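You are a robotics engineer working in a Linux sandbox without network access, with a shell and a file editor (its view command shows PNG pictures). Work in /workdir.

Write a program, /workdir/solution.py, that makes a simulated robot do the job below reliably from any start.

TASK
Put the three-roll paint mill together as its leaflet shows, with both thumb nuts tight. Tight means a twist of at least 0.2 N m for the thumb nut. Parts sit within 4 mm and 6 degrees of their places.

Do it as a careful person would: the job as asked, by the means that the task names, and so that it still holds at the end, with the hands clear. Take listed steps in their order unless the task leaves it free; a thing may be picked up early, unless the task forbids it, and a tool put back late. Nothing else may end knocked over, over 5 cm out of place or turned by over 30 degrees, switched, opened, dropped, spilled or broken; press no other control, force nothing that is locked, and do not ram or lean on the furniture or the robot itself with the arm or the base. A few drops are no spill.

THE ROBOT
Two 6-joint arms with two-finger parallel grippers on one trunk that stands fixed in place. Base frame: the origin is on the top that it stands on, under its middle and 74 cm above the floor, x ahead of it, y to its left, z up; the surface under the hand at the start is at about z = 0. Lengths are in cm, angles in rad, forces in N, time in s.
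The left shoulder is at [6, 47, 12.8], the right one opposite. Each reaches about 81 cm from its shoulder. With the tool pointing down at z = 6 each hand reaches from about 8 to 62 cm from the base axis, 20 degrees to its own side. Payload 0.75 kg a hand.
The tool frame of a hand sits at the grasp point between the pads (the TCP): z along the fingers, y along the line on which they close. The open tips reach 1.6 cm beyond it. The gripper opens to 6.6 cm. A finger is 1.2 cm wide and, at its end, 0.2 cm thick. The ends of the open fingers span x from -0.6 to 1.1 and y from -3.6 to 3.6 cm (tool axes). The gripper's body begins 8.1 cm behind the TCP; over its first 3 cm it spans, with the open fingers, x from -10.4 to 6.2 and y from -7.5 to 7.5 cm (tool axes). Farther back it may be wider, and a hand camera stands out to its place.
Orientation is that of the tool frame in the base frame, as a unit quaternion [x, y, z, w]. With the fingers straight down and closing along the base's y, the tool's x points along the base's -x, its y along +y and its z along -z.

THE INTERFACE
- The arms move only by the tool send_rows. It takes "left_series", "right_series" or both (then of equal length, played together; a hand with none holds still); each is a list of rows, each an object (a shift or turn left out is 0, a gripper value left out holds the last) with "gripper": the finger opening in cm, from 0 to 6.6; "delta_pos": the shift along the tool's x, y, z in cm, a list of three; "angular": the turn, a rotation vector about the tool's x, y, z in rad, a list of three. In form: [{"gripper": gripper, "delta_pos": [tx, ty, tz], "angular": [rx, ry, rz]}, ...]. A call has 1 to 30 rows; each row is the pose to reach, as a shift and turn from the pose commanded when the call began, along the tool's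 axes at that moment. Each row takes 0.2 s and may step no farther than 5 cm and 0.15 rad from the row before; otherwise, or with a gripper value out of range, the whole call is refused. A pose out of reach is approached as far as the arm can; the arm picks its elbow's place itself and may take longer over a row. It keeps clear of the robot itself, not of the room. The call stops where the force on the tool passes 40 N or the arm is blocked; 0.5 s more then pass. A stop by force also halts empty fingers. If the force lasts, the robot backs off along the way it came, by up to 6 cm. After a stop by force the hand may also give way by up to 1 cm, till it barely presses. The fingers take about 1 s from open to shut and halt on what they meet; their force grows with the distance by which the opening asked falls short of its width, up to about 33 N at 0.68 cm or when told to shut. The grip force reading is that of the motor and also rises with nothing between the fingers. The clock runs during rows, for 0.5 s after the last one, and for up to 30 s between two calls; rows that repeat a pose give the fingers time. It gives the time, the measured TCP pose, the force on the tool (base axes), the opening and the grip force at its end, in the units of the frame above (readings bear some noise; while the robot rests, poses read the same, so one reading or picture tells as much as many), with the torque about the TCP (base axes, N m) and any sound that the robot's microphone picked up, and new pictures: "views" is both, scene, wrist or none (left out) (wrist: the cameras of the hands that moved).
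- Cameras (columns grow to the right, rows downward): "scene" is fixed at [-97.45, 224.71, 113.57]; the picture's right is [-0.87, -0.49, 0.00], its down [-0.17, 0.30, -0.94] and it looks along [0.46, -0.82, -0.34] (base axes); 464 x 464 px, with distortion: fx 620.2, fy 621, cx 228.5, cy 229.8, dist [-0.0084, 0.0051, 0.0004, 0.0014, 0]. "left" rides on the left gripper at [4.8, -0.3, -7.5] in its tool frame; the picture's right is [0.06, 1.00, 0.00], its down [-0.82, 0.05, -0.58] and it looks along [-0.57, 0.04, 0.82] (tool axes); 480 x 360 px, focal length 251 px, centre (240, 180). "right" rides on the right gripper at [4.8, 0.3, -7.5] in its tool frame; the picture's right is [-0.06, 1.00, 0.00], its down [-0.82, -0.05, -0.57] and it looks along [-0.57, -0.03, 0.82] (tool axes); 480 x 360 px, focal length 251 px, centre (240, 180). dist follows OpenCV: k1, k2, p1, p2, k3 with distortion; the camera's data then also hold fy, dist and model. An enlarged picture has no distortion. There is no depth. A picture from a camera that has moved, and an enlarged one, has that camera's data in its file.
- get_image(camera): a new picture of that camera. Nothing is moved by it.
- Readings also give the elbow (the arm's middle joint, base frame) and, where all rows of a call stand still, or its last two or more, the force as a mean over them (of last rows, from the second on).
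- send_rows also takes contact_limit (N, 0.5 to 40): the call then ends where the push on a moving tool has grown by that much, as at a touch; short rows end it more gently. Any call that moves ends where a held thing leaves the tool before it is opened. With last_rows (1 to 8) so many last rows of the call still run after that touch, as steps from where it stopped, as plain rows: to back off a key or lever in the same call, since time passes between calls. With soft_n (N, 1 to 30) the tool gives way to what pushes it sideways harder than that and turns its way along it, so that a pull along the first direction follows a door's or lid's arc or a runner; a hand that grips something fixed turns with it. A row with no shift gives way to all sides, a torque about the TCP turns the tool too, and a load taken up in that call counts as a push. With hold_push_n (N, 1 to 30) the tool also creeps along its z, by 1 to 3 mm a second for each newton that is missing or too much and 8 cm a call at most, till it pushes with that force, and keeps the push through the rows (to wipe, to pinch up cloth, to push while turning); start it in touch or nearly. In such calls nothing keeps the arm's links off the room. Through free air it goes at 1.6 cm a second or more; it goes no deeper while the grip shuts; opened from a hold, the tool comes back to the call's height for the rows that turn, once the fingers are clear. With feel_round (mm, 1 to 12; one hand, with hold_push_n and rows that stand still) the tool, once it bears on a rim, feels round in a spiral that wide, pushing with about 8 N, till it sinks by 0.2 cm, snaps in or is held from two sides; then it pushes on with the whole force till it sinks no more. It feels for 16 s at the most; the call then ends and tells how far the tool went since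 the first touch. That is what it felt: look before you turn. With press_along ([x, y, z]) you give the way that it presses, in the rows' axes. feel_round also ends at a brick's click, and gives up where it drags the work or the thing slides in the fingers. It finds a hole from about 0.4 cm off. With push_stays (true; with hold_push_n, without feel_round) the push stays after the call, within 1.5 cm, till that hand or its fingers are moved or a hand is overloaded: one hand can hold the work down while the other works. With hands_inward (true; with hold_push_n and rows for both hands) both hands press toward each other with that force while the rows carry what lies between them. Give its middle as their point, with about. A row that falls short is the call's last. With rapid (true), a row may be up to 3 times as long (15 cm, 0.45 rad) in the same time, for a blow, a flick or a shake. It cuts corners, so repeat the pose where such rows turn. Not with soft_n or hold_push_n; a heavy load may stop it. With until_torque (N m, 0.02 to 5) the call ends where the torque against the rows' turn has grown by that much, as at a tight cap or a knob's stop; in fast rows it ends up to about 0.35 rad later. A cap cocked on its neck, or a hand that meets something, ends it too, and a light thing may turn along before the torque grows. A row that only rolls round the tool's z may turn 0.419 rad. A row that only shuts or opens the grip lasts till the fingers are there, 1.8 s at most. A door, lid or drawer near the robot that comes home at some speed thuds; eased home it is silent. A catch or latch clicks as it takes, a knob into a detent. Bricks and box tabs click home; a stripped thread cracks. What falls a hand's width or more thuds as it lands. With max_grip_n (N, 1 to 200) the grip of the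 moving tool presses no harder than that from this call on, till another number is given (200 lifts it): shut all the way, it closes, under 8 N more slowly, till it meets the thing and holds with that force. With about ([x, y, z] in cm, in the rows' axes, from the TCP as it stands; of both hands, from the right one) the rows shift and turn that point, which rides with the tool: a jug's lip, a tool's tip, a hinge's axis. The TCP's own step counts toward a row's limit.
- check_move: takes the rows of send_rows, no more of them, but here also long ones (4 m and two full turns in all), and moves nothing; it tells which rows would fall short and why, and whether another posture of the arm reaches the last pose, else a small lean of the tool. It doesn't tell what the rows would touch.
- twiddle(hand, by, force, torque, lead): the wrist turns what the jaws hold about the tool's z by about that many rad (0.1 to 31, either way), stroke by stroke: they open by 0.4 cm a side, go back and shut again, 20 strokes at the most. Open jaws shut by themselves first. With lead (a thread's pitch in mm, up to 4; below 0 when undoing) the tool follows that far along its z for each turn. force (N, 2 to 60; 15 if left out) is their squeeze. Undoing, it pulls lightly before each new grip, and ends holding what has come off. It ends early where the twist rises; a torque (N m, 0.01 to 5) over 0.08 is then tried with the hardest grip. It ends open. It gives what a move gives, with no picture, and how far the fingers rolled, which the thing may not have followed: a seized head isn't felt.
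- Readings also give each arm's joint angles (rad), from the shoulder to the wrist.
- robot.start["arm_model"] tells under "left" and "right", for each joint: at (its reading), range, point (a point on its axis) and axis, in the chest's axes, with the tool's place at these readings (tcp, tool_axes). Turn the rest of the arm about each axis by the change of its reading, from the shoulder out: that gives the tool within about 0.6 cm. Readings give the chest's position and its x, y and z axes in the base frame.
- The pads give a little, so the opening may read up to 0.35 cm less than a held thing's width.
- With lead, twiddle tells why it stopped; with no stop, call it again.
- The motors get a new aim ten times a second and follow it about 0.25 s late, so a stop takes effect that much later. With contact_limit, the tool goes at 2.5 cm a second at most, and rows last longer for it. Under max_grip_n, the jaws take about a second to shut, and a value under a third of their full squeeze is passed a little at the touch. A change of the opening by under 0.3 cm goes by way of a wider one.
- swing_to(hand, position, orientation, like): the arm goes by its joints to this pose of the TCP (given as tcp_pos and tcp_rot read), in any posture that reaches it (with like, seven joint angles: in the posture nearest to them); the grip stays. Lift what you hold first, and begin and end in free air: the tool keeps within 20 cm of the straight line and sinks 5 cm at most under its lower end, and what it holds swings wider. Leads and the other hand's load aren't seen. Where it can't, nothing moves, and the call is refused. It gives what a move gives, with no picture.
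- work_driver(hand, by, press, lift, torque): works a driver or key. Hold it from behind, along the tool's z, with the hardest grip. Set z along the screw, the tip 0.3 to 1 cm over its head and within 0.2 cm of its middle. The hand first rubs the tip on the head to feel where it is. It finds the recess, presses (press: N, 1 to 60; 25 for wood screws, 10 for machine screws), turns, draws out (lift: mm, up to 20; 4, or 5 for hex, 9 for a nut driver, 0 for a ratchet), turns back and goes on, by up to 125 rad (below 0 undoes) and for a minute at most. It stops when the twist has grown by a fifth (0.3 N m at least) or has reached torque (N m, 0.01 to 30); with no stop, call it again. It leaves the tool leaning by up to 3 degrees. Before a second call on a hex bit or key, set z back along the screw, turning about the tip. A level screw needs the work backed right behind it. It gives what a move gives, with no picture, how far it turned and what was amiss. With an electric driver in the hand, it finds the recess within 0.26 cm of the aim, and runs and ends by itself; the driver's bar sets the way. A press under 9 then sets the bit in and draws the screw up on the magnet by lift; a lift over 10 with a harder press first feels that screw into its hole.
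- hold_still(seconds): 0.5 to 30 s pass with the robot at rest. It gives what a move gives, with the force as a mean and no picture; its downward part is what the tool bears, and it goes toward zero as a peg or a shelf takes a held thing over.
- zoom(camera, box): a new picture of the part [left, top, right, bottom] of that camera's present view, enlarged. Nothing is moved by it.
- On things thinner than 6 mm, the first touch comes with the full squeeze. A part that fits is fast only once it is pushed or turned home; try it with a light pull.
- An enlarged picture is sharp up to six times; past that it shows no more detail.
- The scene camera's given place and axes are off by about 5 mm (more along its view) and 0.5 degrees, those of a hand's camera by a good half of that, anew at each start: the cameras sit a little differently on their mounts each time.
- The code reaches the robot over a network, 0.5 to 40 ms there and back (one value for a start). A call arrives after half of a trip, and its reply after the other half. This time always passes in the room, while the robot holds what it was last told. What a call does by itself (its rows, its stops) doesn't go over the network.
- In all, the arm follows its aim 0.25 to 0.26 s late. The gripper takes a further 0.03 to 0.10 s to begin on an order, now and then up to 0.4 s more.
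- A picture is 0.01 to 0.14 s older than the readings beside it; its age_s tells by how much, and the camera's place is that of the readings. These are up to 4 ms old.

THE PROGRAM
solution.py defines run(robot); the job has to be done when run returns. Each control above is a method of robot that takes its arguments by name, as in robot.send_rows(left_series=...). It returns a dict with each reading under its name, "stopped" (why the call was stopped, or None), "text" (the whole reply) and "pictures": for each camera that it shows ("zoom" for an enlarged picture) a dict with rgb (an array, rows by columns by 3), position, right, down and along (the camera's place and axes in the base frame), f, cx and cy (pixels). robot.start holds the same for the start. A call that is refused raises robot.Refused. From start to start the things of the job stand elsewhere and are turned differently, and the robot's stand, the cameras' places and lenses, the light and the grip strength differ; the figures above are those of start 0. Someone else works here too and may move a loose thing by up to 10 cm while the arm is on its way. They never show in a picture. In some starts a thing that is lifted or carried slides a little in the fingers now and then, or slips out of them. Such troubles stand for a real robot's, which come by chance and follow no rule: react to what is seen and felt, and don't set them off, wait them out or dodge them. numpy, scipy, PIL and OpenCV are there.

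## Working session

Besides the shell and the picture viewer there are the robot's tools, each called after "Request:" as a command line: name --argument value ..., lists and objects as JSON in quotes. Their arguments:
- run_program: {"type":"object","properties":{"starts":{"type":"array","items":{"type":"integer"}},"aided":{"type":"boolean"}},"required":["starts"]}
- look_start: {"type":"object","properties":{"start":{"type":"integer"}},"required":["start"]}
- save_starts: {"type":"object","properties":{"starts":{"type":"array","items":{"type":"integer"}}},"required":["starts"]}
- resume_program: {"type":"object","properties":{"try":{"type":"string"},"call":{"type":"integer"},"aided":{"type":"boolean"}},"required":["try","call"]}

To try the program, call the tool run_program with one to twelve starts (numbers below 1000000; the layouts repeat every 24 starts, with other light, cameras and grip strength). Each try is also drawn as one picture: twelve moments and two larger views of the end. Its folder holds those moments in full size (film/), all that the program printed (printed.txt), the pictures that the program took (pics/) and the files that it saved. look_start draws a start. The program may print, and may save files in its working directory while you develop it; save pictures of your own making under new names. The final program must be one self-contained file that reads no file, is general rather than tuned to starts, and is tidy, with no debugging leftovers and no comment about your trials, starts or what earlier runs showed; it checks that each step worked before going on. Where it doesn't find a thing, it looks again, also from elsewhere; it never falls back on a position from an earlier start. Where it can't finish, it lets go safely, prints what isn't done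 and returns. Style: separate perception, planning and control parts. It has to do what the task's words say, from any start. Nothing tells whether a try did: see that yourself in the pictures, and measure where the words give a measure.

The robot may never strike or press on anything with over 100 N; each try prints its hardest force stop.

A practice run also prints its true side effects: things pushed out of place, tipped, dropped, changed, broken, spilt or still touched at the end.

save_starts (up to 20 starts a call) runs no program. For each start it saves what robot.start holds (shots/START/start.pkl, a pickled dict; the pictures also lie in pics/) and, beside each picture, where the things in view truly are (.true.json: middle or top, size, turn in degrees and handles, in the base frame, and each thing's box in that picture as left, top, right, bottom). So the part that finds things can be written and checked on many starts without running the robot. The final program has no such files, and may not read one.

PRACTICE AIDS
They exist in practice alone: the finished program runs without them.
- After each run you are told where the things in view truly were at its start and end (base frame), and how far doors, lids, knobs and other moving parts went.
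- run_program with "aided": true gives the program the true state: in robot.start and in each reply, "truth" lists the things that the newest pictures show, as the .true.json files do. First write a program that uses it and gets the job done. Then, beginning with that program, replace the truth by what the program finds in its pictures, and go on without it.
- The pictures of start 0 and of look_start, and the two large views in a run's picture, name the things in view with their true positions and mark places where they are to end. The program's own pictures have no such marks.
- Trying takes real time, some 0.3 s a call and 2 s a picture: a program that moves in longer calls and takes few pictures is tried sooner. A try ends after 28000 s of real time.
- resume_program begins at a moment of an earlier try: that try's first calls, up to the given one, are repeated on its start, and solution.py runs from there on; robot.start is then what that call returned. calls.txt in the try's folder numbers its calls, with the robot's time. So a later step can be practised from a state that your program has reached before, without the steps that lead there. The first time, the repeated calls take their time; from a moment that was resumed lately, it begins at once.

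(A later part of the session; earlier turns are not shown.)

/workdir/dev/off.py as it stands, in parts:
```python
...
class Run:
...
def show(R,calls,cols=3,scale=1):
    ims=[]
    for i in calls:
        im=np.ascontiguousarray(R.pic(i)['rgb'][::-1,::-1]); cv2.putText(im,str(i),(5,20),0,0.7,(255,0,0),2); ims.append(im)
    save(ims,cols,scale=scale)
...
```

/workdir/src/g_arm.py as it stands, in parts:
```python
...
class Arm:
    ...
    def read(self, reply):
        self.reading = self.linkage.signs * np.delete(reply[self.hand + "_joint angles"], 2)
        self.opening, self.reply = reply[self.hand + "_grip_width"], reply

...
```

```bash
cd /workdir; cat src/e_kinematics.py src/f_planning.py
```

```text
# ======================================================================================
# Planning: the arm's kinematics and their calibration
# ======================================================================================

UPPER_ARM, FOREARM, HAND_LENGTH = np.array([5.955, 0, 30.0]), 30.0, 19.97


class Linkage:
    """One arm's six joints.  The angles are the robot's, with the left arm's signs turned round."""

    def __init__(self, start, hand):
        model = start["arm_model"][hand]
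        self.shoulder = np.array(start["chest position"]) + np.array(model["point"][1]) @ start["chest axes"]
        side = 1 if hand == "right" else -1
        self.signs = np.array([side, 1, 1, side, 1, side])
        self.low, self.high = np.delete(np.array(model["range"]), 2, 0).T

    def chain(self, joints):
        """The corner of the upper arm, the elbow, the wrist and the tool's pose."""
        upper = rot(Z * joints[0]) @ rot(Y * joints[1])
        fore = upper @ rot(Y * joints[2])
        hand = fore @ rot(Z * joints[3]) @ rot(Y * joints[4]) @ rot(Z * joints[5])
        elbow = self.shoulder + upper @ UPPER_ARM
        wrist = elbow + FOREARM * fore[:, 2]
        return elbow - UPPER_ARM[0] * upper[:, 0], elbow, wrist, pose(wrist + HAND_LENGTH * hand[:, 2], hand)

    def tool(self, joints):
        return self.chain(joints)[3]

    def solve(self, tool, margin=0.0):
        """The joints for a pose, with the elbow up and the wrist bent down, or None."""
        wrist = tool[:3, 3] - HAND_LENGTH * tool[:3, 2] - self.shoulder
        upper, crook = np.linalg.norm(UPPER_ARM), np.arctan2(UPPER_ARM[0], UPPER_ARM[2])
        cosine = (wrist @ wrist - upper ** 2 - FOREARM ** 2) / (2 * upper * FOREARM)
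        if abs(cosine) >= 1:
            return None
        bend, turn = np.arccos(cosine), np.arctan2(wrist[1], wrist[0])
        lift = (np.arctan2(np.hypot(wrist[0], wrist[1]), wrist[2]) - crook
                - np.arctan2(FOREARM * np.sin(bend), upper + FOREARM * cosine))
        rest = (rot(Z * turn) @ rot(Y * (lift + bend + crook))).T @ tool[:3, :3]
        joints = np.array([turn, lift, bend + crook, np.arctan2(rest[1, 2], rest[0, 2]),
                           np.arccos(np.clip(rest[2, 2], -1, 1)), np.arctan2(rest[2, 1], -rest[2, 0])])
        in_range = (joints > self.low + margin).all() and (joints < self.high - margin).all()
        well_posed = bend > 0.15 + 2 * margin and joints[4] > 0.2 + margin and abs(joints[3]) < 1.8 - margin
        return joints if in_range and well_posed else None


class Calibration:
    """A Kalman filter for what the readings miss: each arm's joint offsets and camera mount, and
    the place of the bolted frame, which is the landmark that they are learnt from."""

    OFFSET_SPREAD = np.array([1, 1, 1, 2.5, 2.5, 2.5]) * DEG
    DRIFT = 0.03 * DEG
    LOOK_NOISE = spread(0.03, 0.1)

    def __init__(self, start, hands):
        self.linkages = {hand: Linkage(start, hand) for hand in hands}
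        self.first = {hand: 3 + 12 * k for k, hand in enumerate(hands)}
        self.mounts = {hand: inv(reading_pose(start, hand)) @ camera_pose(start["pictures"][hand]) for hand in hands}
        arm_spread = np.r_[self.OFFSET_SPREAD, [0.3] * 3, [0.3 * DEG] * 3]
        self.state = np.zeros(3 + 12 * len(hands))
        self.covariance = np.diag(np.r_[3, 3, 0.3, np.tile(arm_spread, len(hands))] ** 2)

    def offsets(self, hand):
        return self.state[self.first[hand]:][:6]

    def mount(self, hand, state=None):
        state = self.state if state is None else state
        return self.mounts[hand] @ to_pose(state[self.first[hand] + 6:][:6])

    def camera(self, hand, reading, state=None):
        state = self.state if state is None else state
        return self.linkages[hand].tool(reading + state[self.first[hand]:][:6]) @ self.mount(hand, state)

    def frame(self, state=None):
        x, y, yaw = (self.state if state is None else state)[:3]
        return pose((x, y, 0), rot(Z * yaw))

    def place_frame(self, frame):
        self.state[:3] = frame[0, 3], frame[1, 3], heading(frame)

    def loosen(self, hand, amount):
        """Allow for a change of the offsets, as a new load or posture brings it."""
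        index = self.first[hand] + np.arange(6)
        self.covariance[index, index] += np.square(amount)

    def expect(self, sighting):
        """A pose that depends on the state, its derivative and its covariance."""
        middle = sighting(self.state)
        slope = np.column_stack([to_step(inv(middle) @ sighting(self.state + 1e-5 * unit_step)) / 1e-5
                                 for unit_step in np.eye(len(self.state))])
        return middle, slope, slope @ self.covariance @ slope.T + carry(self.LOOK_NOISE, inv(middle))

    def learn(self, sighting, fit):
        """Take in a fit of such a pose that had the expected one as its prior."""
        prior = self.state.copy()
        for _ in range(3):
            middle, slope, doubt = self.expect(sighting)
            gain = self.covariance @ slope.T @ np.linalg.inv(doubt)
            self.state = prior + gain @ (to_step(inv(middle) @ fit.place) + slope @ (self.state - prior))
        values, vectors = np.linalg.eigh(self.covariance - gain @ (doubt - fit.covariance) @ gain.T)
        self.covariance = vectors * np.maximum(values, 1e-10) @ vectors.T


def reading_pose(reply, hand):
    return pose(reply[hand + "_tcp_pos"], Rotation.from_quat(reply[hand + "_tcp_rot"]).as_matrix())
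# ======================================================================================
# Planning: what stands where, and ways round it
# ======================================================================================


class Thing:
    """A part: loose at `place`, in the mill at `seat` (in the mill's axes), or in a hand."""

    def __init__(self, kind, place):
        self.kind, self.place, self.seat, self.held = kind, place, None, False
        self.way_out = place[:3, :3] @ kind.way_in if kind is CRANK else Z * 5.0


class World:
    def __init__(self, calibration):
        self.calibration, self.things, self.post = calibration, [], None
        self.leaflet = leaflet_shape(46, (-40, 40))
        self.frame_found = False

    def place_of(self, thing):
        return thing.place if thing.seat is None else self.calibration.frame() @ thing.seat

    def scene(self, without=()):
        """The shapes and poses of all known things that are not in a hand."""
        scene = [(t.kind.shape, self.place_of(t)) for t in self.things if not t.held and t not in without]
        if self.frame_found and FRAME not in without:
            scene.append((FRAME, self.calibration.frame()))
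        if self.post is not None and POST not in without:
            scene.append((POST, self.post))
        return scene

    def obstacles(self, without=()):
        fixed = [(TRUNK, pose()), (self.leaflet, pose())]
        fixed += [(ARM_BASE, pose(linkage.shoulder)) for linkage in self.calibration.linkages.values()]
        return self.scene(without) + fixed + [(WALLS, self.calibration.frame())] * self.frame_found


class Room:
    """Tells how much room one arm has, with the other arm at `beside`, or else parked."""

    LINK_RADIUS, FAR = 4.0, 4.0

    def __init__(self, world, arm, opening=None, load=None, without=(), beside=None):
        """load is the points of a held part, in the tool's axes."""
        self.linkage = arm.linkage
        self.obstacles = [(shape, inv(place), apply(place, shape.centre)) for shape, place in world.obstacles(without)]
        self.points = hand_points(round(arm.opening if opening is None else opening, 1))
        if load is not None:
            self.points = np.vstack([self.points, load])
        _, _, wrist, tool = chain = arm.other.linkage.chain(arm.other.parking if beside is None else beside)
        self.other = np.vstack([self.link_points(arm.other.linkage, *chain[:3]),
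                                apply(tool, HAND_BODY.corners), np.linspace(wrist, tool[:3, 3], 5)])

    @staticmethod
    def link_points(linkage, corner, elbow, wrist):
        return np.vstack([np.linspace(linkage.shoulder, corner, 7)[3:], np.linspace(elbow, wrist, 8)])

    def __call__(self, joints):
        corner, elbow, wrist, tool = self.linkage.chain(joints)
        links = self.link_points(self.linkage, corner, elbow, wrist)
        points = np.vstack([apply(tool, self.points), links])
        radius = np.r_[np.zeros(len(self.points)), np.full(len(links), self.LINK_RADIUS)]
        room = min(self.FAR, points[:, 2].min(), (cdist(points, self.other).min(1) - radius).min() - self.LINK_RADIUS,
                   cdist(points[:len(self.points)], links[:4]).min() - self.LINK_RADIUS)
        for shape, inward, centre in self.obstacles:
            near = np.flatnonzero(((points - centre) ** 2).sum(1) < (shape.radius + radius + room) ** 2)
            if len(near):
                distance = shape.distance(apply(inward, points[near]), radius[near] + room)
                room = min(room, (distance - radius[near]).min())
        return room


JOINT_REACH = np.array([55, 55, 45, 20, 20, 12])


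def joint_line(a, b, stride):
    """Joint vectors from a (left out) to b, between which no point of the arm moves much over stride."""
    return np.linspace(a, b, 1 + max(1, int(np.ceil(np.linalg.norm((b - a) * JOINT_REACH) / stride))))[1:]


def plan_route(room, start, goal, margin=2.0):
    """Waypoints from start to goal in joint space: straight if there is room, else round by a third point."""
    ends = [(q, room(q) - 0.2) for q in (start, goal)]

    def free(a, b):
        return all(room(q) > min([margin] + [r + 0.25 * np.linalg.norm((q - e) * JOINT_REACH) for e, r in ends])
                   for q in joint_line(a, b, 1.5))

    if free(start, goal):
        return [goal]
    random, linkage = np.random.default_rng(0), room.linkage
    for scatter in np.linspace(0.1, 0.8, 400):
        via = start + random.uniform() * (goal - start) + scatter * random.normal(size=6) * [0.5, 0.5, 0.7, 0.3, 0.7, 0.5]
        if linkage.solve(linkage.tool(via), 0.05) is not None and via[4] > 0 and room(via) > margin \
                and free(start, via) and free(via, goal):
            return [via, goal]
    return None


SIGHT_LINE = unit([-0.3, 0, 1])


def plan_viewpoint(room, mount, point, distance, spin=0.0, lean=0.0):
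    """Joints from which the hand's camera has a point above the fingertips in its picture.

    The tool is to lean outward from the shoulder and spin about its own axis about as much as asked."""
    away = point - room.linkage.shoulder
    outward, choices = np.arctan2(away[1], away[0]), []
    for tilt, toward, turn, scale in itertools.product((0, -0.3, 0.3, 0.55, 0.8), (0, -0.9, 0.9),
                                                       np.arange(-2.4, 2.5, 0.4), (1, 1.25)):
        axes = rot(Z * (outward + toward)) @ rot(-Y * tilt) @ rot(Z * (turn - toward)) @ DOWN
        cost = abs(turn - spin) + 3 * abs(tilt - lean) + abs(toward) + 5 * (scale - 1)
        choices.append((cost, pose(point - axes @ (mount[:3, 3] + scale * distance * SIGHT_LINE), axes)))
    for _, tool in sorted(choices, key=lambda choice: choice[0]):
        joints = room.linkage.solve(tool, 0.1)
        if joints is not None and room(joints) > 3.0:
            return joints
    return None


HOVER = 6.0


def slant(tool):
    return np.arccos(np.clip(-tool[2, 2], -1, 1))


def line_room(room, start, end, count=4):
    """The least room on a straight move; far below zero where it is out of reach."""
    path = [room.linkage.solve(between(start, end, share), 0.06) for share in np.linspace(0, 1, count)]
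    return -9.0 if any(joints is None for joints in path) else min(map(room, path))


class Transfer:
    """How a part gets to its seat: by which arm and grip, opened how wide, turned how, and let
    go how far short of the seat (where the fingers have no room there)."""

    def __init__(self, arm, grip, opening, seat, short):
        self.arm, self.grip, self.opening, self.seat, self.short = arm, grip, opening, seat, short


def plan_take(world, arm, thing, grip):
    """The best opening with which to come at a part, and what a lack of room costs; or None."""
    tool = world.place_of(thing) @ grip.tool
    best = None
    for spare in (2.0, 1.4, 0.9):
        opening = min(FULL_OPENING, grip.width + spare)
        room = Room(world, arm, opening, without=[thing])
        least = min(line_room(room, tool, tool @ pose(-Z * HOVER)), line_room(room, tool, tool @ pose(thing.way_out @ tool[:3, :3]), 3))
        cost = 2 * max(0, 0.5 - least) + 0.3 * (2.0 - spare)
        if least > 0.05 and (best is None or cost < best[1]):
            best = opening, cost
        if least >= 0.5 or least < -1:
            break
    return best


def plan_put(world, arm, thing, grip, seat):
    """How far short of a seat the part has to be let go; None if the hand can't put it there."""
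    frame, kind = world.calibration.frame(), thing.kind
    tool, way = frame @ seat @ grip.tool, frame[:3, :3] @ kind.way_in
    room = Room(world, arm, grip.width + RELEASE, without=[thing])
    for short in np.arange(0, kind.fall + 0.01, 0.1):
        end = shifted(tool, short * unit(way))
        joints = arm.linkage.solve(end, 0.06)
        if joints is not None and room(joints) > -0.05:
            least = min(line_room(room, end, shifted(tool, way)), line_room(room, end, end @ pose(-Z * HOVER)))
            return short if least > -0.05 else None
    return None


RELEASE = 0.5


def plan_transfer(world, arms, thing, seat):
    """The cheapest way for one hand to take a part and put it in a seat, or None."""
    kind, choices = thing.kind, []
    for arm, grip in itertools.product(arms, kind.grips):
        take = world.place_of(thing) @ grip.tool
        if arm.linkage.solve(take, 0.06) is not None:
            for turn in kind.turns:
                put = world.calibration.frame() @ seat @ turn @ grip.tool
                joints = arm.linkage.solve(put, 0.06)
                if joints is not None:
                    choices.append((grip.cost + slant(take) + slant(put) + 0.05 * abs(joints[5]), arm, grip, seat @ turn))
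    best, least, takes = None, np.inf, {}
    for cost, arm, grip, turned in sorted(choices, key=lambda choice: choice[0]):
        if cost >= least:
            break
        if (arm, grip) not in takes:
            takes[arm, grip] = plan_take(world, arm, thing, grip)
        if takes[arm, grip] and cost + takes[arm, grip][1] < least:
            short = plan_put(world, arm, thing, grip, turned)
            if short is not None and cost + takes[arm, grip][1] + 0.5 * short < least:
                best, least = Transfer(arm, grip, takes[arm, grip][0], turned, short), cost + takes[arm, grip][1] + 0.5 * short
    return best
```

```bash
cd /workdir; cat src/g_arm.py src/h_eyes.py; cat dev/rec.py dev/x1.py dev/x2.py dev/x3.py dev/build.py
```

```text
# ======================================================================================
# Control: one arm
# ======================================================================================


class Trouble(Exception):
    """A step did not work; the message says what was seen or felt."""


class Arm:
    """Moves one arm along paths of true joint angles.

    Friction makes each joint trail its command by up to PLAY, on the side it last moved to; that
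    slack is tracked and added to the commands."""

    PLAY = np.array([6, 11, 5, 2, 2, 4]) * 1e-3
    ROW_SHIFT, ROW_TURN = 4.5, 0.14

    def __init__(self, robot, hand, calibration):
        self.robot, self.hand, self.calibration, self.linkage = robot, hand, calibration, calibration.linkages[hand]
        self.other, self.slack, self.gains = None, np.zeros(6), white_balance([robot.start["pictures"][hand]])
        self.held, self.in_hand = None, None
        self.parking = self.linkage.solve(pose(self.linkage.shoulder + (28, 0, 19), DOWN))
        self.read(robot.start)

    def read(self, reply):
        self.reading = self.linkage.signs * np.delete(reply[self.hand + "_joint angles"], 2)
        self.opening, self.reply = reply[self.hand + "_grip_width"], reply

    @property
    def joints(self):
        return self.reading + self.calibration.offsets(self.hand)

    @property
    def tool(self):
        return self.linkage.tool(self.joints)

    def load_points(self):
        return apply(self.in_hand, self.held.kind.points) if self.held else None

    def load_scene(self):
        return [(self.held.kind.shape, self.tool @ self.in_hand)] if self.held else []

    def send(self, rows, **options):
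        self.read(self.robot.send_rows(**{self.hand + "_series": rows}, **options))
        return self.reply["stopped"]

    def follow(self, path, opening=None, pressing=False, **options):
        """Play a path of joint vectors.  Where the tool may press on something, the lag that it
        leaves is kept in mind, so that the next move takes it back.  Returns why it stopped."""
        slack, last, aims = self.slack.clip(-self.PLAY, self.PLAY), self.joints, []
        for joints in path:
            moving = np.abs(joints - last) > 8e-4
            slack, last = np.where(moving, np.sign(joints - last) * self.PLAY, slack), np.where(moving, joints, last)
            aims.append(joints - self.calibration.offsets(self.hand) + slack)
        command, steps = self.reading + self.slack, []
        for a, b in itertools.pairwise([command] + aims):
            shift, turn = gap(self.linkage.tool(a), self.linkage.tool(b))
            steps += list(np.linspace(a, b, 2 + int(max(shift / self.ROW_SHIFT, turn / self.ROW_TURN) * 1.05))[1:])
        steps, stopped = steps + steps[-1:], None
        while steps and not stopped:
            origin = inv(self.linkage.tool(command))
            rows = [to_step(origin @ self.linkage.tool(joints)) for joints in steps[:20]]
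            stopped = self.send([{"delta_pos": row[:3].tolist(), "angular": row[3:].tolist(),
                                  **({} if opening is None else {"gripper": opening})} for row in rows], **options)
            command, steps = steps[:20][-1], steps[20:]
        self.slack = np.zeros(6) if stopped else command - self.reading
        if not pressing:
            self.slack = self.slack.clip(-self.PLAY, self.PLAY)
        return stopped

    def line(self, target, stride=1.5, **options):
        """Go straight to a pose."""
        start = self.tool
        shift, turn = gap(start, target)
        shares = np.linspace(0, 1, 2 + int(max(shift, 20 * turn) / stride))[1:]
        path = [self.linkage.solve(between(start, target, share)) for share in shares]
        if any(joints is None for joints in path):
            raise Trouble("a straight move leads out of the arm's reach")
        return self.follow(path, **options)

    def settle(self, target, tolerance=0.1, tries=4, **options):
        """Go straight to a pose in free air, and correct what is left."""
        for _ in range(tries):
            stopped = self.line(target, **options)
            shift, turn = gap(self.tool, target)
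            if stopped or (shift < tolerance and turn < 0.1 * tolerance):
                break
        return stopped

    def travel(self, waypoints, stride=4.0, **options):
        path = np.vstack([joint_line(a, b, stride) for a, b in itertools.pairwise([self.joints] + waypoints)])
        eased = [(2 * self.joints + path[0]) / 3] + list(path[:-1])
        return self.follow(eased + [(eased[-1] + 2 * path[-1]) / 3, path[-1]], **options)

    def grip(self, opening, **options):
        return self.send([{"gripper": opening}] * 3, **options)

    def look(self, points=None, sight=None, masked=True):
        """A picture, and an enlarged one of the part of it where some points should be."""
        fingers = (finger_shape(round(self.opening, 1)), inv(self.calibration.mount(self.hand))) if masked else None
        if sight is None:
            view = View(self.robot.get_image(camera=self.hand)["pictures"][self.hand], self.gains, fingers)
            sight = Sight(self.hand, self.reading, self.calibration, view)
        if points is not None:
            whole = sight.views[0]
            size = np.array(whole.clear.shape[::-1])
            pixels = whole.project(apply(inv(sight.camera()), points)).clip(0, size)
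            extent = size * np.clip((np.ptp(pixels, axis=0) + 16) / size, 0.2, 0.6).max()
            corner = ((pixels.min(0) + pixels.max(0) - extent) / 2).clip(0, size - extent).astype(int)
            steps = int(extent[0] / 4) * np.array([4, 3])
            picture = self.robot.zoom(camera=self.hand, box=[*corner.tolist(), *(corner + steps).tolist()])
            sight.views.append(View(picture["pictures"]["zoom"], self.gains, fingers))
        return sight
# ======================================================================================
# Control: looking
# ======================================================================================


class Cell:
    """Both arms and what is known of the bench: moves that keep off things, and looks."""

    def __init__(self, robot):
        self.calibration = Calibration(robot.start, ("left", "right"))
        self.world = World(self.calibration)
        self.left, self.right = self.arms = [Arm(robot, hand, self.calibration) for hand in ("left", "right")]
        self.left.other, self.right.other = self.right, self.left

    def room(self, arm, without=()):
        return Room(self.world, arm, load=arm.load_points(), without=without, beside=arm.other.joints)

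    def go(self, arm, joints):
        route = plan_route(self.room(arm), arm.joints, joints)
        if route is None:
            raise Trouble("there is no free way for the %s arm" % arm.hand)
        stopped = arm.travel(route, 3.0 if arm.held else 4.5)
        if stopped:
            raise Trouble("the %s arm was stopped on its way: %s" % (arm.hand, stopped))

    def park(self, arm):
        if np.abs(arm.parking - arm.joints).max() > 0.15:
            self.go(arm, arm.parking)

    def visit(self, arm, point, distance, spin=0.0, lean=0.0):
        """Bring an arm's camera to look at a point."""
        self.park(arm.other)
        joints = plan_viewpoint(self.room(arm), self.calibration.mount(arm.hand), np.array(point), distance, spin, lean)
        if joints is None:
            raise Trouble("the %s camera can't get a view of that place" % arm.hand)
        self.go(arm, joints)

    def in_camera(self, sight, scene):
        inward = inv(sight.camera())
        return [(shape, inward @ place) for shape, place in scene]

    def fit_fingers(self, arm):
        """Learn where the camera sits on its hand from the fingertips in its picture."""
        fingers = finger_shape(round(arm.opening, 1))
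        sight = arm.look(apply(arm.tool, fingers.corners[fingers.corners[:, 2] > 0]), masked=False)

        def sighting(state):
            return inv(self.calibration.mount(arm.hand, state))

        guess, _, doubt = self.calibration.expect(sighting)
        fit = fit_shape(fingers, guess, doubt, sight.views, reaches=(14, 8, 4))
        if fit.score > 0.4:
            self.calibration.learn(sighting, fit)
        return fit

    def fit_frame(self, arm, sight, least=0.45):
        """Learn the arm's errors from a sight of the frame.  Returns whether the frame was seen."""
        def sighting(state):
            return inv(sight.camera(state)) @ self.calibration.frame(state)

        self.calibration.loosen(arm.hand, Calibration.DRIFT)
        guess, _, doubt = self.calibration.expect(sighting)
        others = self.in_camera(sight, self.world.scene([FRAME]) + arm.load_scene())
        fit = seek_shape(FRAME, guess, doubt, sight.views, others)
        if fit.score > least and fit.count > 40:
            self.calibration.learn(sighting, fit)
            return True
        return False

    def calibrate(self, arm):
        seen = 0
        for spin, lean in ((0, 0), (1.6, 0.3), (-1.6, 0.3), (0.4, 0.55), (-0.8, -0.3), (2.4, 0), (0, 0.3)):
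            self.visit(arm, apply(self.calibration.frame(), (0, 0, 5)), 27, spin, lean)
            seen += self.fit_frame(arm, arm.look())
            if seen == 5:
                return
        if seen < 3:
            raise Trouble("the %s camera does not find the frame" % arm.hand)

    def fit_thing(self, sight, kind, place, doubt, without=()):
        """A part's pose from a sight, given where it should be and the doubt in that."""
        camera, _, camera_doubt = self.calibration.expect(sight.camera)
        guess = inv(camera) @ place
        others = self.in_camera(sight, self.world.scene(without))
        fit = seek_shape(kind.shape, guess, doubt + carry(camera_doubt, inv(guess)), sight.views, others)
        fit.place = camera @ fit.place
        return fit
import pickle, time, traceback
np.set_printoptions(suppress=True, precision=2, linewidth=200)
LOG=[]; TRUTH={}; NOTES=[]
class Recorder:
    def __init__(s, robot):
        s._r=robot; s.start=robot.start; s.Refused=robot.Refused; s._keep('start',{},robot.start)
    def _keep(s,name,kw,r):
        d={k:v for k,v in r.items() if k!='pictures'}
        d['pictures']={c:{k:v for k,v in p.items() if k!='rgb'} for c,p in (r.get('pictures') or {}).items()}
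        LOG.append((name,kw,d))
        for t in r.get('truth') or []:
            c=np.array(t['centre']); L=TRUTH.setdefault(t['name'],[])
            if t['name'] in('bearing comb','thumb nut'): L[:]=[o for o in L if np.linalg.norm(c-o['centre'])>1.5]+[t]
            else: L[:]=[t]
    def __getattr__(s,name):
        def call(**kw):
            r=getattr(s._r,name)(**kw); s._keep(name,kw,r); return r
        return call
def note(tag,**kw): NOTES.append((len(LOG)-1,tag,kw))
TRUE_NAMES={'two-gear roll':'two-gear roll','brass-gear roll':'brass-gear roll','black-gear roll':'black-gear roll','bearing comb':'bearing comb','thumb nut':'thumb nut','hopper':'steel hopper','apron chute':'steel apron chute','crank':'roll mill crank'}
def true_pose(kind,t):
    return pose(t['centre'],rot(Z*np.radians(t['yaw']+(90 if kind is not CRANK else -90))))@pose(-kind.shape.centre)
def last_truth(kind,near=None):
    L=[t for t in LOG[-1][2].get('truth') or [] if t['name']==TRUE_NAMES[kind.name]]
    if near is not None: L.sort(key=lambda t:np.linalg.norm(np.array(t['centre'])-near))
    return L[0] if L else None
def fmt(p): return '%s %s'%(p[:3,3],np.degrees(rotvec(p[:3,:3])).round(1))
def recorded(f):
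    def run(robot):
        t=time.process_time()
        try: f(Recorder(robot))
        except Exception: print(traceback.format_exc()[-900:])
        finally: pickle.dump((LOG,NOTES),open('log.pkl','wb')); print('cpu %.0f'%(time.process_time()-t))
    return run
def checkpoint(c,tag):
    w=c.world; base=getattr(c,'base',0)
    pickle.dump(dict(start=c.start0,state=c.calibration.state,cov=c.calibration.covariance,post=w.post,leaf=w.leaflet.corners,truth=TRUTH,
        things=[(t.kind.name,t.place,t.seat,t.held) for t in w.things],arms=[(a.slack,a.reply,w.things.index(a.held) if a.held else None,a.in_hand) for a in c.arms],call=len(LOG)-1+base),open(f'ck_{tag}.pkl','wb'))
    print('checkpoint',tag,'call',len(LOG)-1+base)
def restore(robot,path):
    d=pickle.load(open('/workdir/runs/'+path,'rb')); robot.start=d['start']; c=Cell(robot); c.start0=d['start']; c.base=d['call']; w=c.world
    c.calibration.state,c.calibration.covariance=d['state'],d['cov']; w.post=d['post']; w.frame_found=True; w.leaflet=Shape([Polyhedron(d['leaf'],TABLE,0)]); TRUTH.update(d['truth'])
    for n,p,s,h in d['things']:
        t=Thing([k for k in LEAFLET_ORDER if k.name==n][0],p); t.seat,t.held=s,h; w.things.append(t)
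    for a,(sl,rep,h,ih) in zip(c.arms,d['arms']): a.slack=sl; a.read(rep); a.held=None if h is None else w.things[h]; a.in_hand=ih
    return c
_seek=seek_shape
def seek_shape(shape,guess,cov,views,others=(),**kw):
    f=_seek(shape,guess,cov,views,others,**kw); d=to_step(inv(guess)@f.place)
    print('   fit %.2f n%d'%(f.score,f.count),d[:3],np.degrees(d[3:]).round(1)); return f
def boot(robot):
    c=Cell(robot); c.start0=robot.start
    for arm in c.arms:
        f=c.fit_fingers(arm); print(arm.hand,'fingers',round(f.score,2),c.calibration.state[c.calibration.first[arm.hand]+6:][:3])
    c.calibration.place_frame(pose((33.5,TRUTH['roll mill crank'][0]['centre'][1]+30 if 'roll mill crank' in TRUTH else -4,0))); c.world.frame_found=True
    c.calibration.covariance[:3,:3]=np.diag([0.5,0.5,0.02])**2
    for arm in c.arms:
        c.calibrate(arm); print(arm.hand,np.degrees(c.calibration.offsets(arm.hand)),c.calibration.state[:3])
    return c
def setup(c,done=0):
    for kind in LEAFLET_ORDER:
        for t in TRUTH.get(TRUE_NAMES[kind.name],[]):
            th=Thing(kind,true_pose(kind,t)); c.world.things.append(th)
            if kind is CRANK: c.world.post=th.place.copy()
            local=inv(c.calibration.frame())@th.place
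            for s in kind.seats:
                if np.linalg.norm(local[:3,3]-s[:3,3])<1.2: th.seat=s
    L=[t for t in TRUTH['leaflet']][0]
    c.world.leaflet=leaflet_shape(55,(-32,11))
def level(kind,p):
    if 'roll' in kind.name:
        x=unit(np.cross(p[:3,1],Z)); return pose(p[:3,3],np.column_stack([x,p[:3,1],np.cross(x,p[:3,1])]))
    return p
def measure(c,arm,th,doubt):
    s=arm.look(apply(th.place,th.kind.shape.corners)); f=c.fit_thing(s,th.kind,th.place,doubt,[th]); th.place=level(th.kind,f.place); note('thing',kind=th.kind.name,place=th.place); return f
def fit_held(c,arm,doubt):
    th=arm.held; s=arm.look(); M=c.calibration.mount(arm.hand)
    f=seek_shape(th.kind.shape,inv(M)@arm.in_hand,doubt,s.views,c.in_camera(s,c.world.scene()))
    note('held',kind=th.kind.name,place=f.place,guess=inv(M)@arm.in_hand,M=M,opening=arm.opening,cam=s.camera(),frame=c.calibration.frame())
    arm.in_hand=M@f.place; return s
def status(tag,arm,th=None):
    t=last_truth(th.kind,(arm.tool@arm.in_hand)[:3,3] if arm.held else th.place[:3,3]) if th else None
    est=apply(arm.tool@arm.in_hand,th.kind.shape.centre) if arm.held else ''
    print(tag,'w',arm.opening,'F',arm.reply[arm.hand+'_wrist_force'],'est',est,'true',t and (t['centre'],t['yaw'],t['tilt']),arm.reply['stopped'] or '')
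def take(c,th,seat):
    tr=plan_transfer(c.world,c.arms,th,seat); arm,grip=tr.arm,tr.grip
    print(th.kind.name,arm.hand,'grip',fmt(grip.tool@pose(rotation=DOWN)),'open',tr.opening,'short',tr.short,'turn',np.degrees(rotvec(tr.seat[:3,:3])))
    c.park(arm.other); arm.grip(6.6)
    c.go(arm,arm.linkage.solve(th.place@grip.tool@pose(-Z*HOVER)))
    measure(c,arm,th,spread((0.5,0.5,0.05),(2,2,3)))
    arm.settle(th.place@grip.tool@pose(-Z*3),opening=tr.opening,tolerance=0.15)
    arm.settle(th.place@grip.tool,tolerance=0.15,tries=3)
    print(' off',(inv(th.place@grip.tool)@arm.tool)[:3,3])
    arm.grip(0); arm.held,th.held=th,True
    arm.in_hand=inv(grip.tool); off=(inv(arm.tool)@th.place@grip.tool)[:3,3]*[1,0,1]; arm.in_hand=shifted(arm.in_hand,off)
    arm.line(shifted(arm.tool,th.way_out))
    c.calibration.loosen(arm.hand,0.3*DEG)
    fit_held(c,arm,carry(spread((0.15,0.07,0.15),(1.5,3,1.5)),inv(arm.in_hand))); status(' lifted',arm,th)
    return tr
def bring(c,tr):
    arm=tr.arm; th=arm.held; F=c.calibration.frame; way=F()[:3,:3]@th.kind.way_in
    goal=lambda:F()@tr.seat@inv(arm.in_hand)
    look=shifted(goal(),way+Z*5); look=look@pose(X*2) if th.kind is not CRANK else shifted(goal(),way*1.5+Z*2)
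    c.go(arm,arm.linkage.solve(look))
    s=fit_held(c,arm,carry(spread((0.1,0.05,0.1),(1,2,1)),inv(arm.in_hand)))
    s=arm.look(); print(' frame',c.fit_frame(arm,s,0.3)); status(' above',arm,th)
    arm.settle(shifted(goal(),way)); s=arm.look(); print(' frame',c.fit_frame(arm,s,0.3)); status(' hover',arm,th)
    return goal,unit(way)
def leave(c,tr):
    arm=tr.arm; th=arm.held
    arm.grip(tr.grip.width+RELEASE); arm.held,th.held=None,False; th.seat=tr.seat; th.place=c.world.place_of(th)
    arm.line(arm.tool@pose(-Z*HOVER)); arm.grip(6.6); c.calibration.loosen(arm.hand,0.3*DEG); s=arm.look(); status(' left',arm,th); c.fit_frame(arm,s,0.3)

def insert(c,tr,goal,way,tol=0.35,press=1.0):
    arm=tr.arm; kind=arm.held.kind; top=np.linalg.norm(kind.way_in); F=c.calibration.frame()[:3,:3]
    for off in ((0,0),(0,.22),(0,-.22),(.22,0),(-.22,0),(0,.4),(0,-.4)):
        aim=shifted(goal(),F@[*off,0]); arm.settle(shifted(aim,way*top),tolerance=0.12); h=top
        while h>tr.short-press:
            h=max(h-1.2,tr.short-press); arm.line(shifted(aim,way*h),pressing=True,stride=0.4); o=arm.tool[:3,3]-goal()[:3,3]; left=o@way
            if left-h>1.4: break
        arm.look(); print('  try',off,'h %.1f'%h,'off',o,'F',arm.reply[arm.hand+'_wrist_force'],(last_truth(kind,goal()[:3,3]) or {}).get('centre'))
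        if left<tr.short+tol+0.4*(tr.short>0.35): return True
def simple(c,kind,seat):
    th=[t for t in c.world.things if t.kind is kind and t.seat is None][0]
    tr=take(c,th,seat); arm=tr.arm; goal,way=bring(c,tr)
    insert(c,tr,goal,way); leave(c,tr)
@recorded
def run(robot):
    c=Cell(robot); c.start0=robot.start
    for arm in c.arms: c.fit_fingers(arm)
    c.calibration.place_frame(pose((33.5,-3,0))); c.world.frame_found=True
    for arm,ys in ((c.left,(25,6)),(c.right,(-13,-32,-51))):
        for k,y in enumerate(ys):
            for x in (15,35,55)[::1-2*(k%2)]:
                try: c.visit(arm,(x,y,0),38)
                except Trouble as e: print(x,y,e); continue
                arm.look(); note('survey',hand=arm.hand,reading=arm.reading,at=(x,y))
                robot.zoom(camera=arm.hand,box=[120,0,360,180])
    c.calibration.place_frame(pose((33.5,TRUTH['roll mill crank'][0]['centre'][1]+30,0)))
    c.calibration.covariance[:3,:3]=np.diag([0.5,0.5,0.02])**2
    import io,contextlib
    with contextlib.redirect_stdout(io.StringIO()):
        for arm in c.arms[::-1]: c.calibrate(arm)
    note('cal',state=c.calibration.state,cov=c.calibration.covariance,truth=TRUTH); print(c.calibration.state[:3])
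import sys,glob
src=''.join(open(f).read().rstrip('\n')+'\n\n\n' for f in sorted(glob.glob('/workdir/src/*.py'))).rstrip('\n')+'\n'
for f in sys.argv[1:]: src+='\n\n'+open('/workdir/dev/'+f+'.py').read()
open('/workdir/solution.py','w').write(src)
```

```bash
cd /workdir; cat dev/off.py dev/surv.py; cat /tmp/t3.py; ls runs
```

```text
import glob,pickle,json,sys,os,time
for _f in sorted(glob.glob('/workdir/src/*.py'))+['/workdir/dev/rec.py']: exec(compile(open(_f).read(),_f,'exec'))
from PIL import Image
class Run:
    def __init__(s,name):
        s.dir=glob.glob(f'/workdir/runs/{name}*')[0]; s.log,s.notes=pickle.load(open(s.dir+'/log.pkl','rb'))
        s.files=sorted(glob.glob(s.dir+'/pics/*.png'),key=lambda f:int(os.path.basename(f).split('_')[0]))
        s.files=s.files[len(s.log[0][2]['pictures']):]
        s.index={}; k=0
        for i,(n,kw,r) in enumerate(s.log):
            if i==0: continue
            for c in sorted(r['pictures']): s.index[i,c]=s.files[k] if k<len(s.files) else None; k+=1
    def pic(s,i):
        c,p=list(s.log[i][2]['pictures'].items())[0]; return dict(p,rgb=np.array(Image.open(s.index[i,c]).convert('RGB')))
    def reply(s,i):
        r=dict(s.log[i][2]); r['pictures']={c:dict(p,rgb=np.array(Image.open(s.index[i,c] if i else f'{s.dir}/pics/000_{c}.png').convert('RGB'))) for c,p in r['pictures'].items()}; return r
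    def truth(s,i,name): return [(t['centre'],t['yaw'],t['tilt']) for t in s.log[i][2].get('truth') or [] if name in t['name']]
def draw(view,items,others=(),scale=1,rot180=True):
    im=np.clip(view.raw,0,255).astype(np.uint8)
    if scale!=1: im=cv2.resize(im,None,fx=scale,fy=scale,interpolation=cv2.INTER_CUBIC)
    for k,(shape,place) in enumerate(items):
        e=Edges(shape,place,view,list(others)+[x for j,x in enumerate(items) if j!=k])
        if not len(e): continue
        e.search(3)
        ok=((e.quality>0.3)&(np.abs(e.offsets)<1.3)).any(1)
        for p,o in zip(e.pixels,ok):
            cv2.circle(im,tuple(int(round(v)) for v in ((p+0.5)*scale-0.5)*8),8,(0,255,0) if o else (255,0,0),-1,cv2.LINE_AA,3)
    return np.ascontiguousarray(im[::-1,::-1]) if rot180 else im
def save(ims,cols,out='/tmp/m0.png',scale=1):
    h=max(i.shape[0] for i in ims); w=max(i.shape[1] for i in ims); rows=(len(ims)+cols-1)//cols
    M=np.zeros((rows*h,cols*w,3),np.uint8)
    for k,i in enumerate(ims): M[k//cols*h:k//cols*h+i.shape[0],k%cols*w:k%cols*w+i.shape[1]]=i
    if scale!=1: M=cv2.resize(M,None,fx=scale,fy=scale,interpolation=cv2.INTER_AREA)
    Image.fromarray(M).save(out)
def show(R,calls,cols=3,scale=1):
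    ims=[]
    for i in calls:
        im=np.ascontiguousarray(R.pic(i)['rgb'][::-1,::-1]); cv2.putText(im,str(i),(5,20),0,0.7,(255,0,0),2); ims.append(im)
    save(ims,cols,scale=scale)
KINDS={k.name:k for k in LEAFLET_ORDER}
exec(open('/workdir/dev/off.py').read())
class FakeSight:
    def __init__(s,cal,hand,reading,views): s.hand,s.reading,s.calibration,s.views=hand,reading,cal,views
    def camera(s,state=None): return s.calibration.camera(s.hand,s.reading,state)
def load_survey(name,zoom=False,allw=True):
    R=Run(name); st=R.reply(0); cal=Calibration(st,('left','right')); c=[n for n in R.notes if n[1]=='cal'][0][2]
    cal.state,cal.covariance=c['state'],c['cov']; gains={h:white_balance([R.pic(i) for i,t,kw in R.notes if t=='survey' and kw['hand']==h] if allw else [st['pictures'][h]]) for h in('left','right')}
    S=[]
    for i,tag,kw in R.notes:
        if tag=='survey':
            h=kw['hand']; fing=(finger_shape(6.6),inv(cal.mount(h)))
            S.append(Sight(h,kw['reading'],cal,View(R.pic(i),gains[h],fing)))
    return R,cal,S,c['truth']
exec(open('/workdir/dev/surv.py').read())
ST={k:[Stencil(k.shape,lift=l,yaws=([0] if k is NUT else range(0,360,10))) for l in ((-0.3,0.8) if 'roll' in k.name else (0,))] for k in LEAFLET_ORDER[:-1]}
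CS=Shape(CRANK.shape.solids+POST.solids); ST[CRANK]=[Stencil(CS)]
LEAF=Shape([prism(1,-21,21,[(0,0),(13.3,26.5),(13.6,26.5),(0.3,0)],PAPER),box((0,19.3),(-21,21),(0,0.2),PAPER)])
BOARD=Shape(LEAF.solids[:1])
AREA=((0,72),(-66,42)); ims=[]
for name in sys.argv[1:]:
    R,cal,S,T=load_survey(name); t0=time.time()
    scene=[(TRUNK,pose())]+[(ARM_BASE,pose(l.shoulder)) for l in cal.linkages.values()]
    ch=Chart(S,AREA,scene); print(name,'frame',[(round(float(s),2),fmt(p)) for s,p in ch.peaks(Stencil(FRAME),2)],'%.1f'%(time.time()-t0))
    scene+=[(FRAME,cal.frame())]
    ch=Chart(S,((40,85),(-66,42)),scene); s,p=ch.peaks(Stencil(BOARD,yaws=range(-16,17,2)),1)[0]; print(' leaflet %.2f'%s,apply(p,LEAF.centre),np.degrees(heading(p)),[(t['centre'],t['yaw']) for t in T['leaflet']],'%.1f'%(time.time()-t0))
    scene+=[(LEAF,p)]
    for k in (CRANK,TWO_GEAR_ROLL,BRASS_GEAR_ROLL,BLACK_GEAR_ROLL,CHUTE,HOPPER,COMB,COMB,NUT,NUT):
        shape=CS if k is CRANK else k.shape; r='roll' in k.name
        f=search(S,AREA,shape,ST[k],spread((0.5,0.5,0.5 if r else 0.15),(5 if r else 1,5 if r else 1,5)),scene)
        tr=[true_pose(k,x) for x in T[TRUE_NAMES[k.name]]]; p=f.place
        e=min([(np.linalg.norm((apply(p,k.shape.centre)-apply(q,k.shape.centre))[:2]),(apply(p,k.shape.centre)-apply(q,k.shape.centre))[2],np.degrees(wrap(heading(p)-heading(q)))) for q in tr])
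        print('  %s m%.2f err %.1f dz %.1f %.0f  t%.0f'%(k.name,f.merit,*e,time.time()-t0)); scene.append((shape,p))
    cl=Clutter(S,AREA,scene); print(time.time()-t0)
    h=(cl.field<0).sum(2)*0.8; im=cv2.applyColorMap(np.clip(h*20,0,255).astype(np.uint8),cv2.COLORMAP_JET)[...,::-1].copy(); im[h==0]=255
    im=cv2.resize(im,None,fx=5,fy=5,interpolation=cv2.INTER_NEAREST)
    for sh,p in scene:
        for q in apply(p,sh.wire(0.3)):
            i,j=((q[:2]-cl.corner[:2])/0.8*5+2).astype(int)
            if 0<=i<im.shape[0] and 0<=j<im.shape[1]: im[i,j]=0
    ims.append(im[::-1,::-1])
save(ims,2)
002_start1
003_start0
004_start0
005_start0
006_start0
007_start0
007_start8
008_start3
008_start8
009_start8
010_start0
011_start0
012_start0
013_start0
014_start0
015_start0
016_start0
017_start0
018_start0
019_start0
020_start0
021_start0
022_start0
023_start0
024_start16
024_start2
024_start3
024_start9
```

View /workdir/start0/pics/000_scene.png

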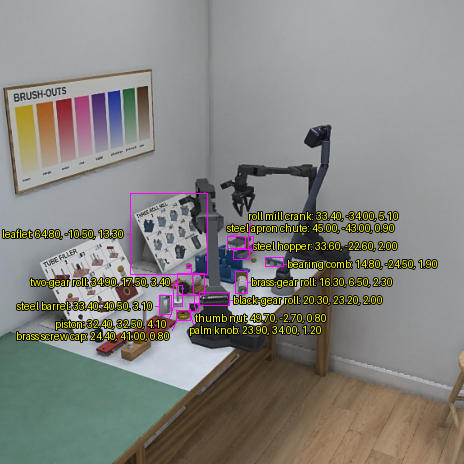

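```bash
cd /workdir; cat > /tmp/v1.py <<'E'
exec(open('/workdir/dev/surv.py').read())
R=Run(sys.argv[1]); show(R,[i for i,t,k in R.notes if t=='survey'],cols=4,scale=0.8)
E
python3 /tmp/v1.py 024_start16; ls runs/024_start16 runs/023_start0; cat runs/023_start0/printed.txt | tail -30
```

```text
runs/023_start0:
calls.txt
ck_cr1.pkl
ck_cr2.pkl
film
film.png
log.pkl
pics
printed.txt
solution.py

runs/024_start16:
calls.txt
film
film.png
log.pkl
pics
printed.txt
solution.py
crank right grip [ 0.  -1.4  1. ] [  0.   0. -90.] open 4.2 short 0.0 turn [0. 0. 0.]
   fit 0.47 n190 [-0.56 -0.32 -0.07] [ 0.7  1.  -0.5]
 off [ 0.01 -0.07  0.08]
   fit 0.57 n64 [ 0.01 -0.   -0.03] [-5.5 -0.5  0.1]
 lifted w 2.09 F [5.3, 2.8, -1.4] est [ 32.77 -37.29   5.36] true ([33.4, -36.8, 5.3], 75.0, 90) 
   fit 0.65 n65 [0.   0.01 0.01] [-1.2 -0.2 -0. ]
   fit 0.69 n26 [-0.18  0.23 -0.14] [-0.   0.2  0.2]
 frame False
 above w 2.09 F [-4.7, -3.1, -1.1] est [ 41.11 -20.42   6.81] true ([41.5, -19.8, 6.7], 81.0, 94) 
   fit 0.66 n204 [-0.09  0.32  0.11] [0.3 0.  0. ]
 frame True
 hover w 2.09 F [6.2, 3.3, -2.3] est [ 41.3  -18.97   5.06] true ([41.6, -18.1, 5.0], 84.0, 96) 
checkpoint cr1 call 328
2.4 [-0.19 -2.47  0.03] w 2.09 F [-5.5, -5.5, -1.7] est [ 41.03 -18.31   5.17] true ([41.3, -17.4, 5.0], 83.0, 96) 
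2.0 [-0.12 -2.17  0.01] w 2.09 F [-3.9, -5.5, -1.5] est [ 41.1  -18.02   5.15] true ([41.3, -17.1, 5.0], 83.0, 96) 
1.5 [-0.04 -1.69 -0.04] w 2.09 F [-5.0, -5.0, -1.8] est [ 41.18 -17.53   5.11] true ([41.4, -16.6, 5.0], 83.0, 96) 
1.0 [-0.03 -1.32 -0.04] w 2.09 F [-6.2, -7.1, -1.4] est [ 41.18 -17.16   5.1 ] true ([41.4, -16.3, 5.0], 84.0, 96) 
0.5 [ 0.02 -1.2  -0.04] w 2.09 F [-8.0, -9.9, 1.0] est [ 41.23 -17.06   5.11] true ([41.4, -16.1, 5.0], 85.0, 96) 
0 [-0.01 -1.02 -0.07] w 2.09 F [-10.4, -12.2, 3.3] est [ 41.17 -16.9    5.09] true ([41.4, -16.0, 5.0], 88.0, 95) 
-0.5 [ 0.03 -0.06 -0.06] w 2.02 F [-8.4, -9.7, -0.1] est [ 41.23 -15.94   5.1 ] true ([41.6, -15.2, 5.2], 3.0, 90) 
-1 [-0.04  0.02 -0.05] w 2.02 F [-11.7, -15.6, 3.4] est [ 41.14 -15.88   5.11] true ([41.6, -15.2, 5.2], 0.0, 90) 
checkpoint cr2 call 352
cpu 1
```

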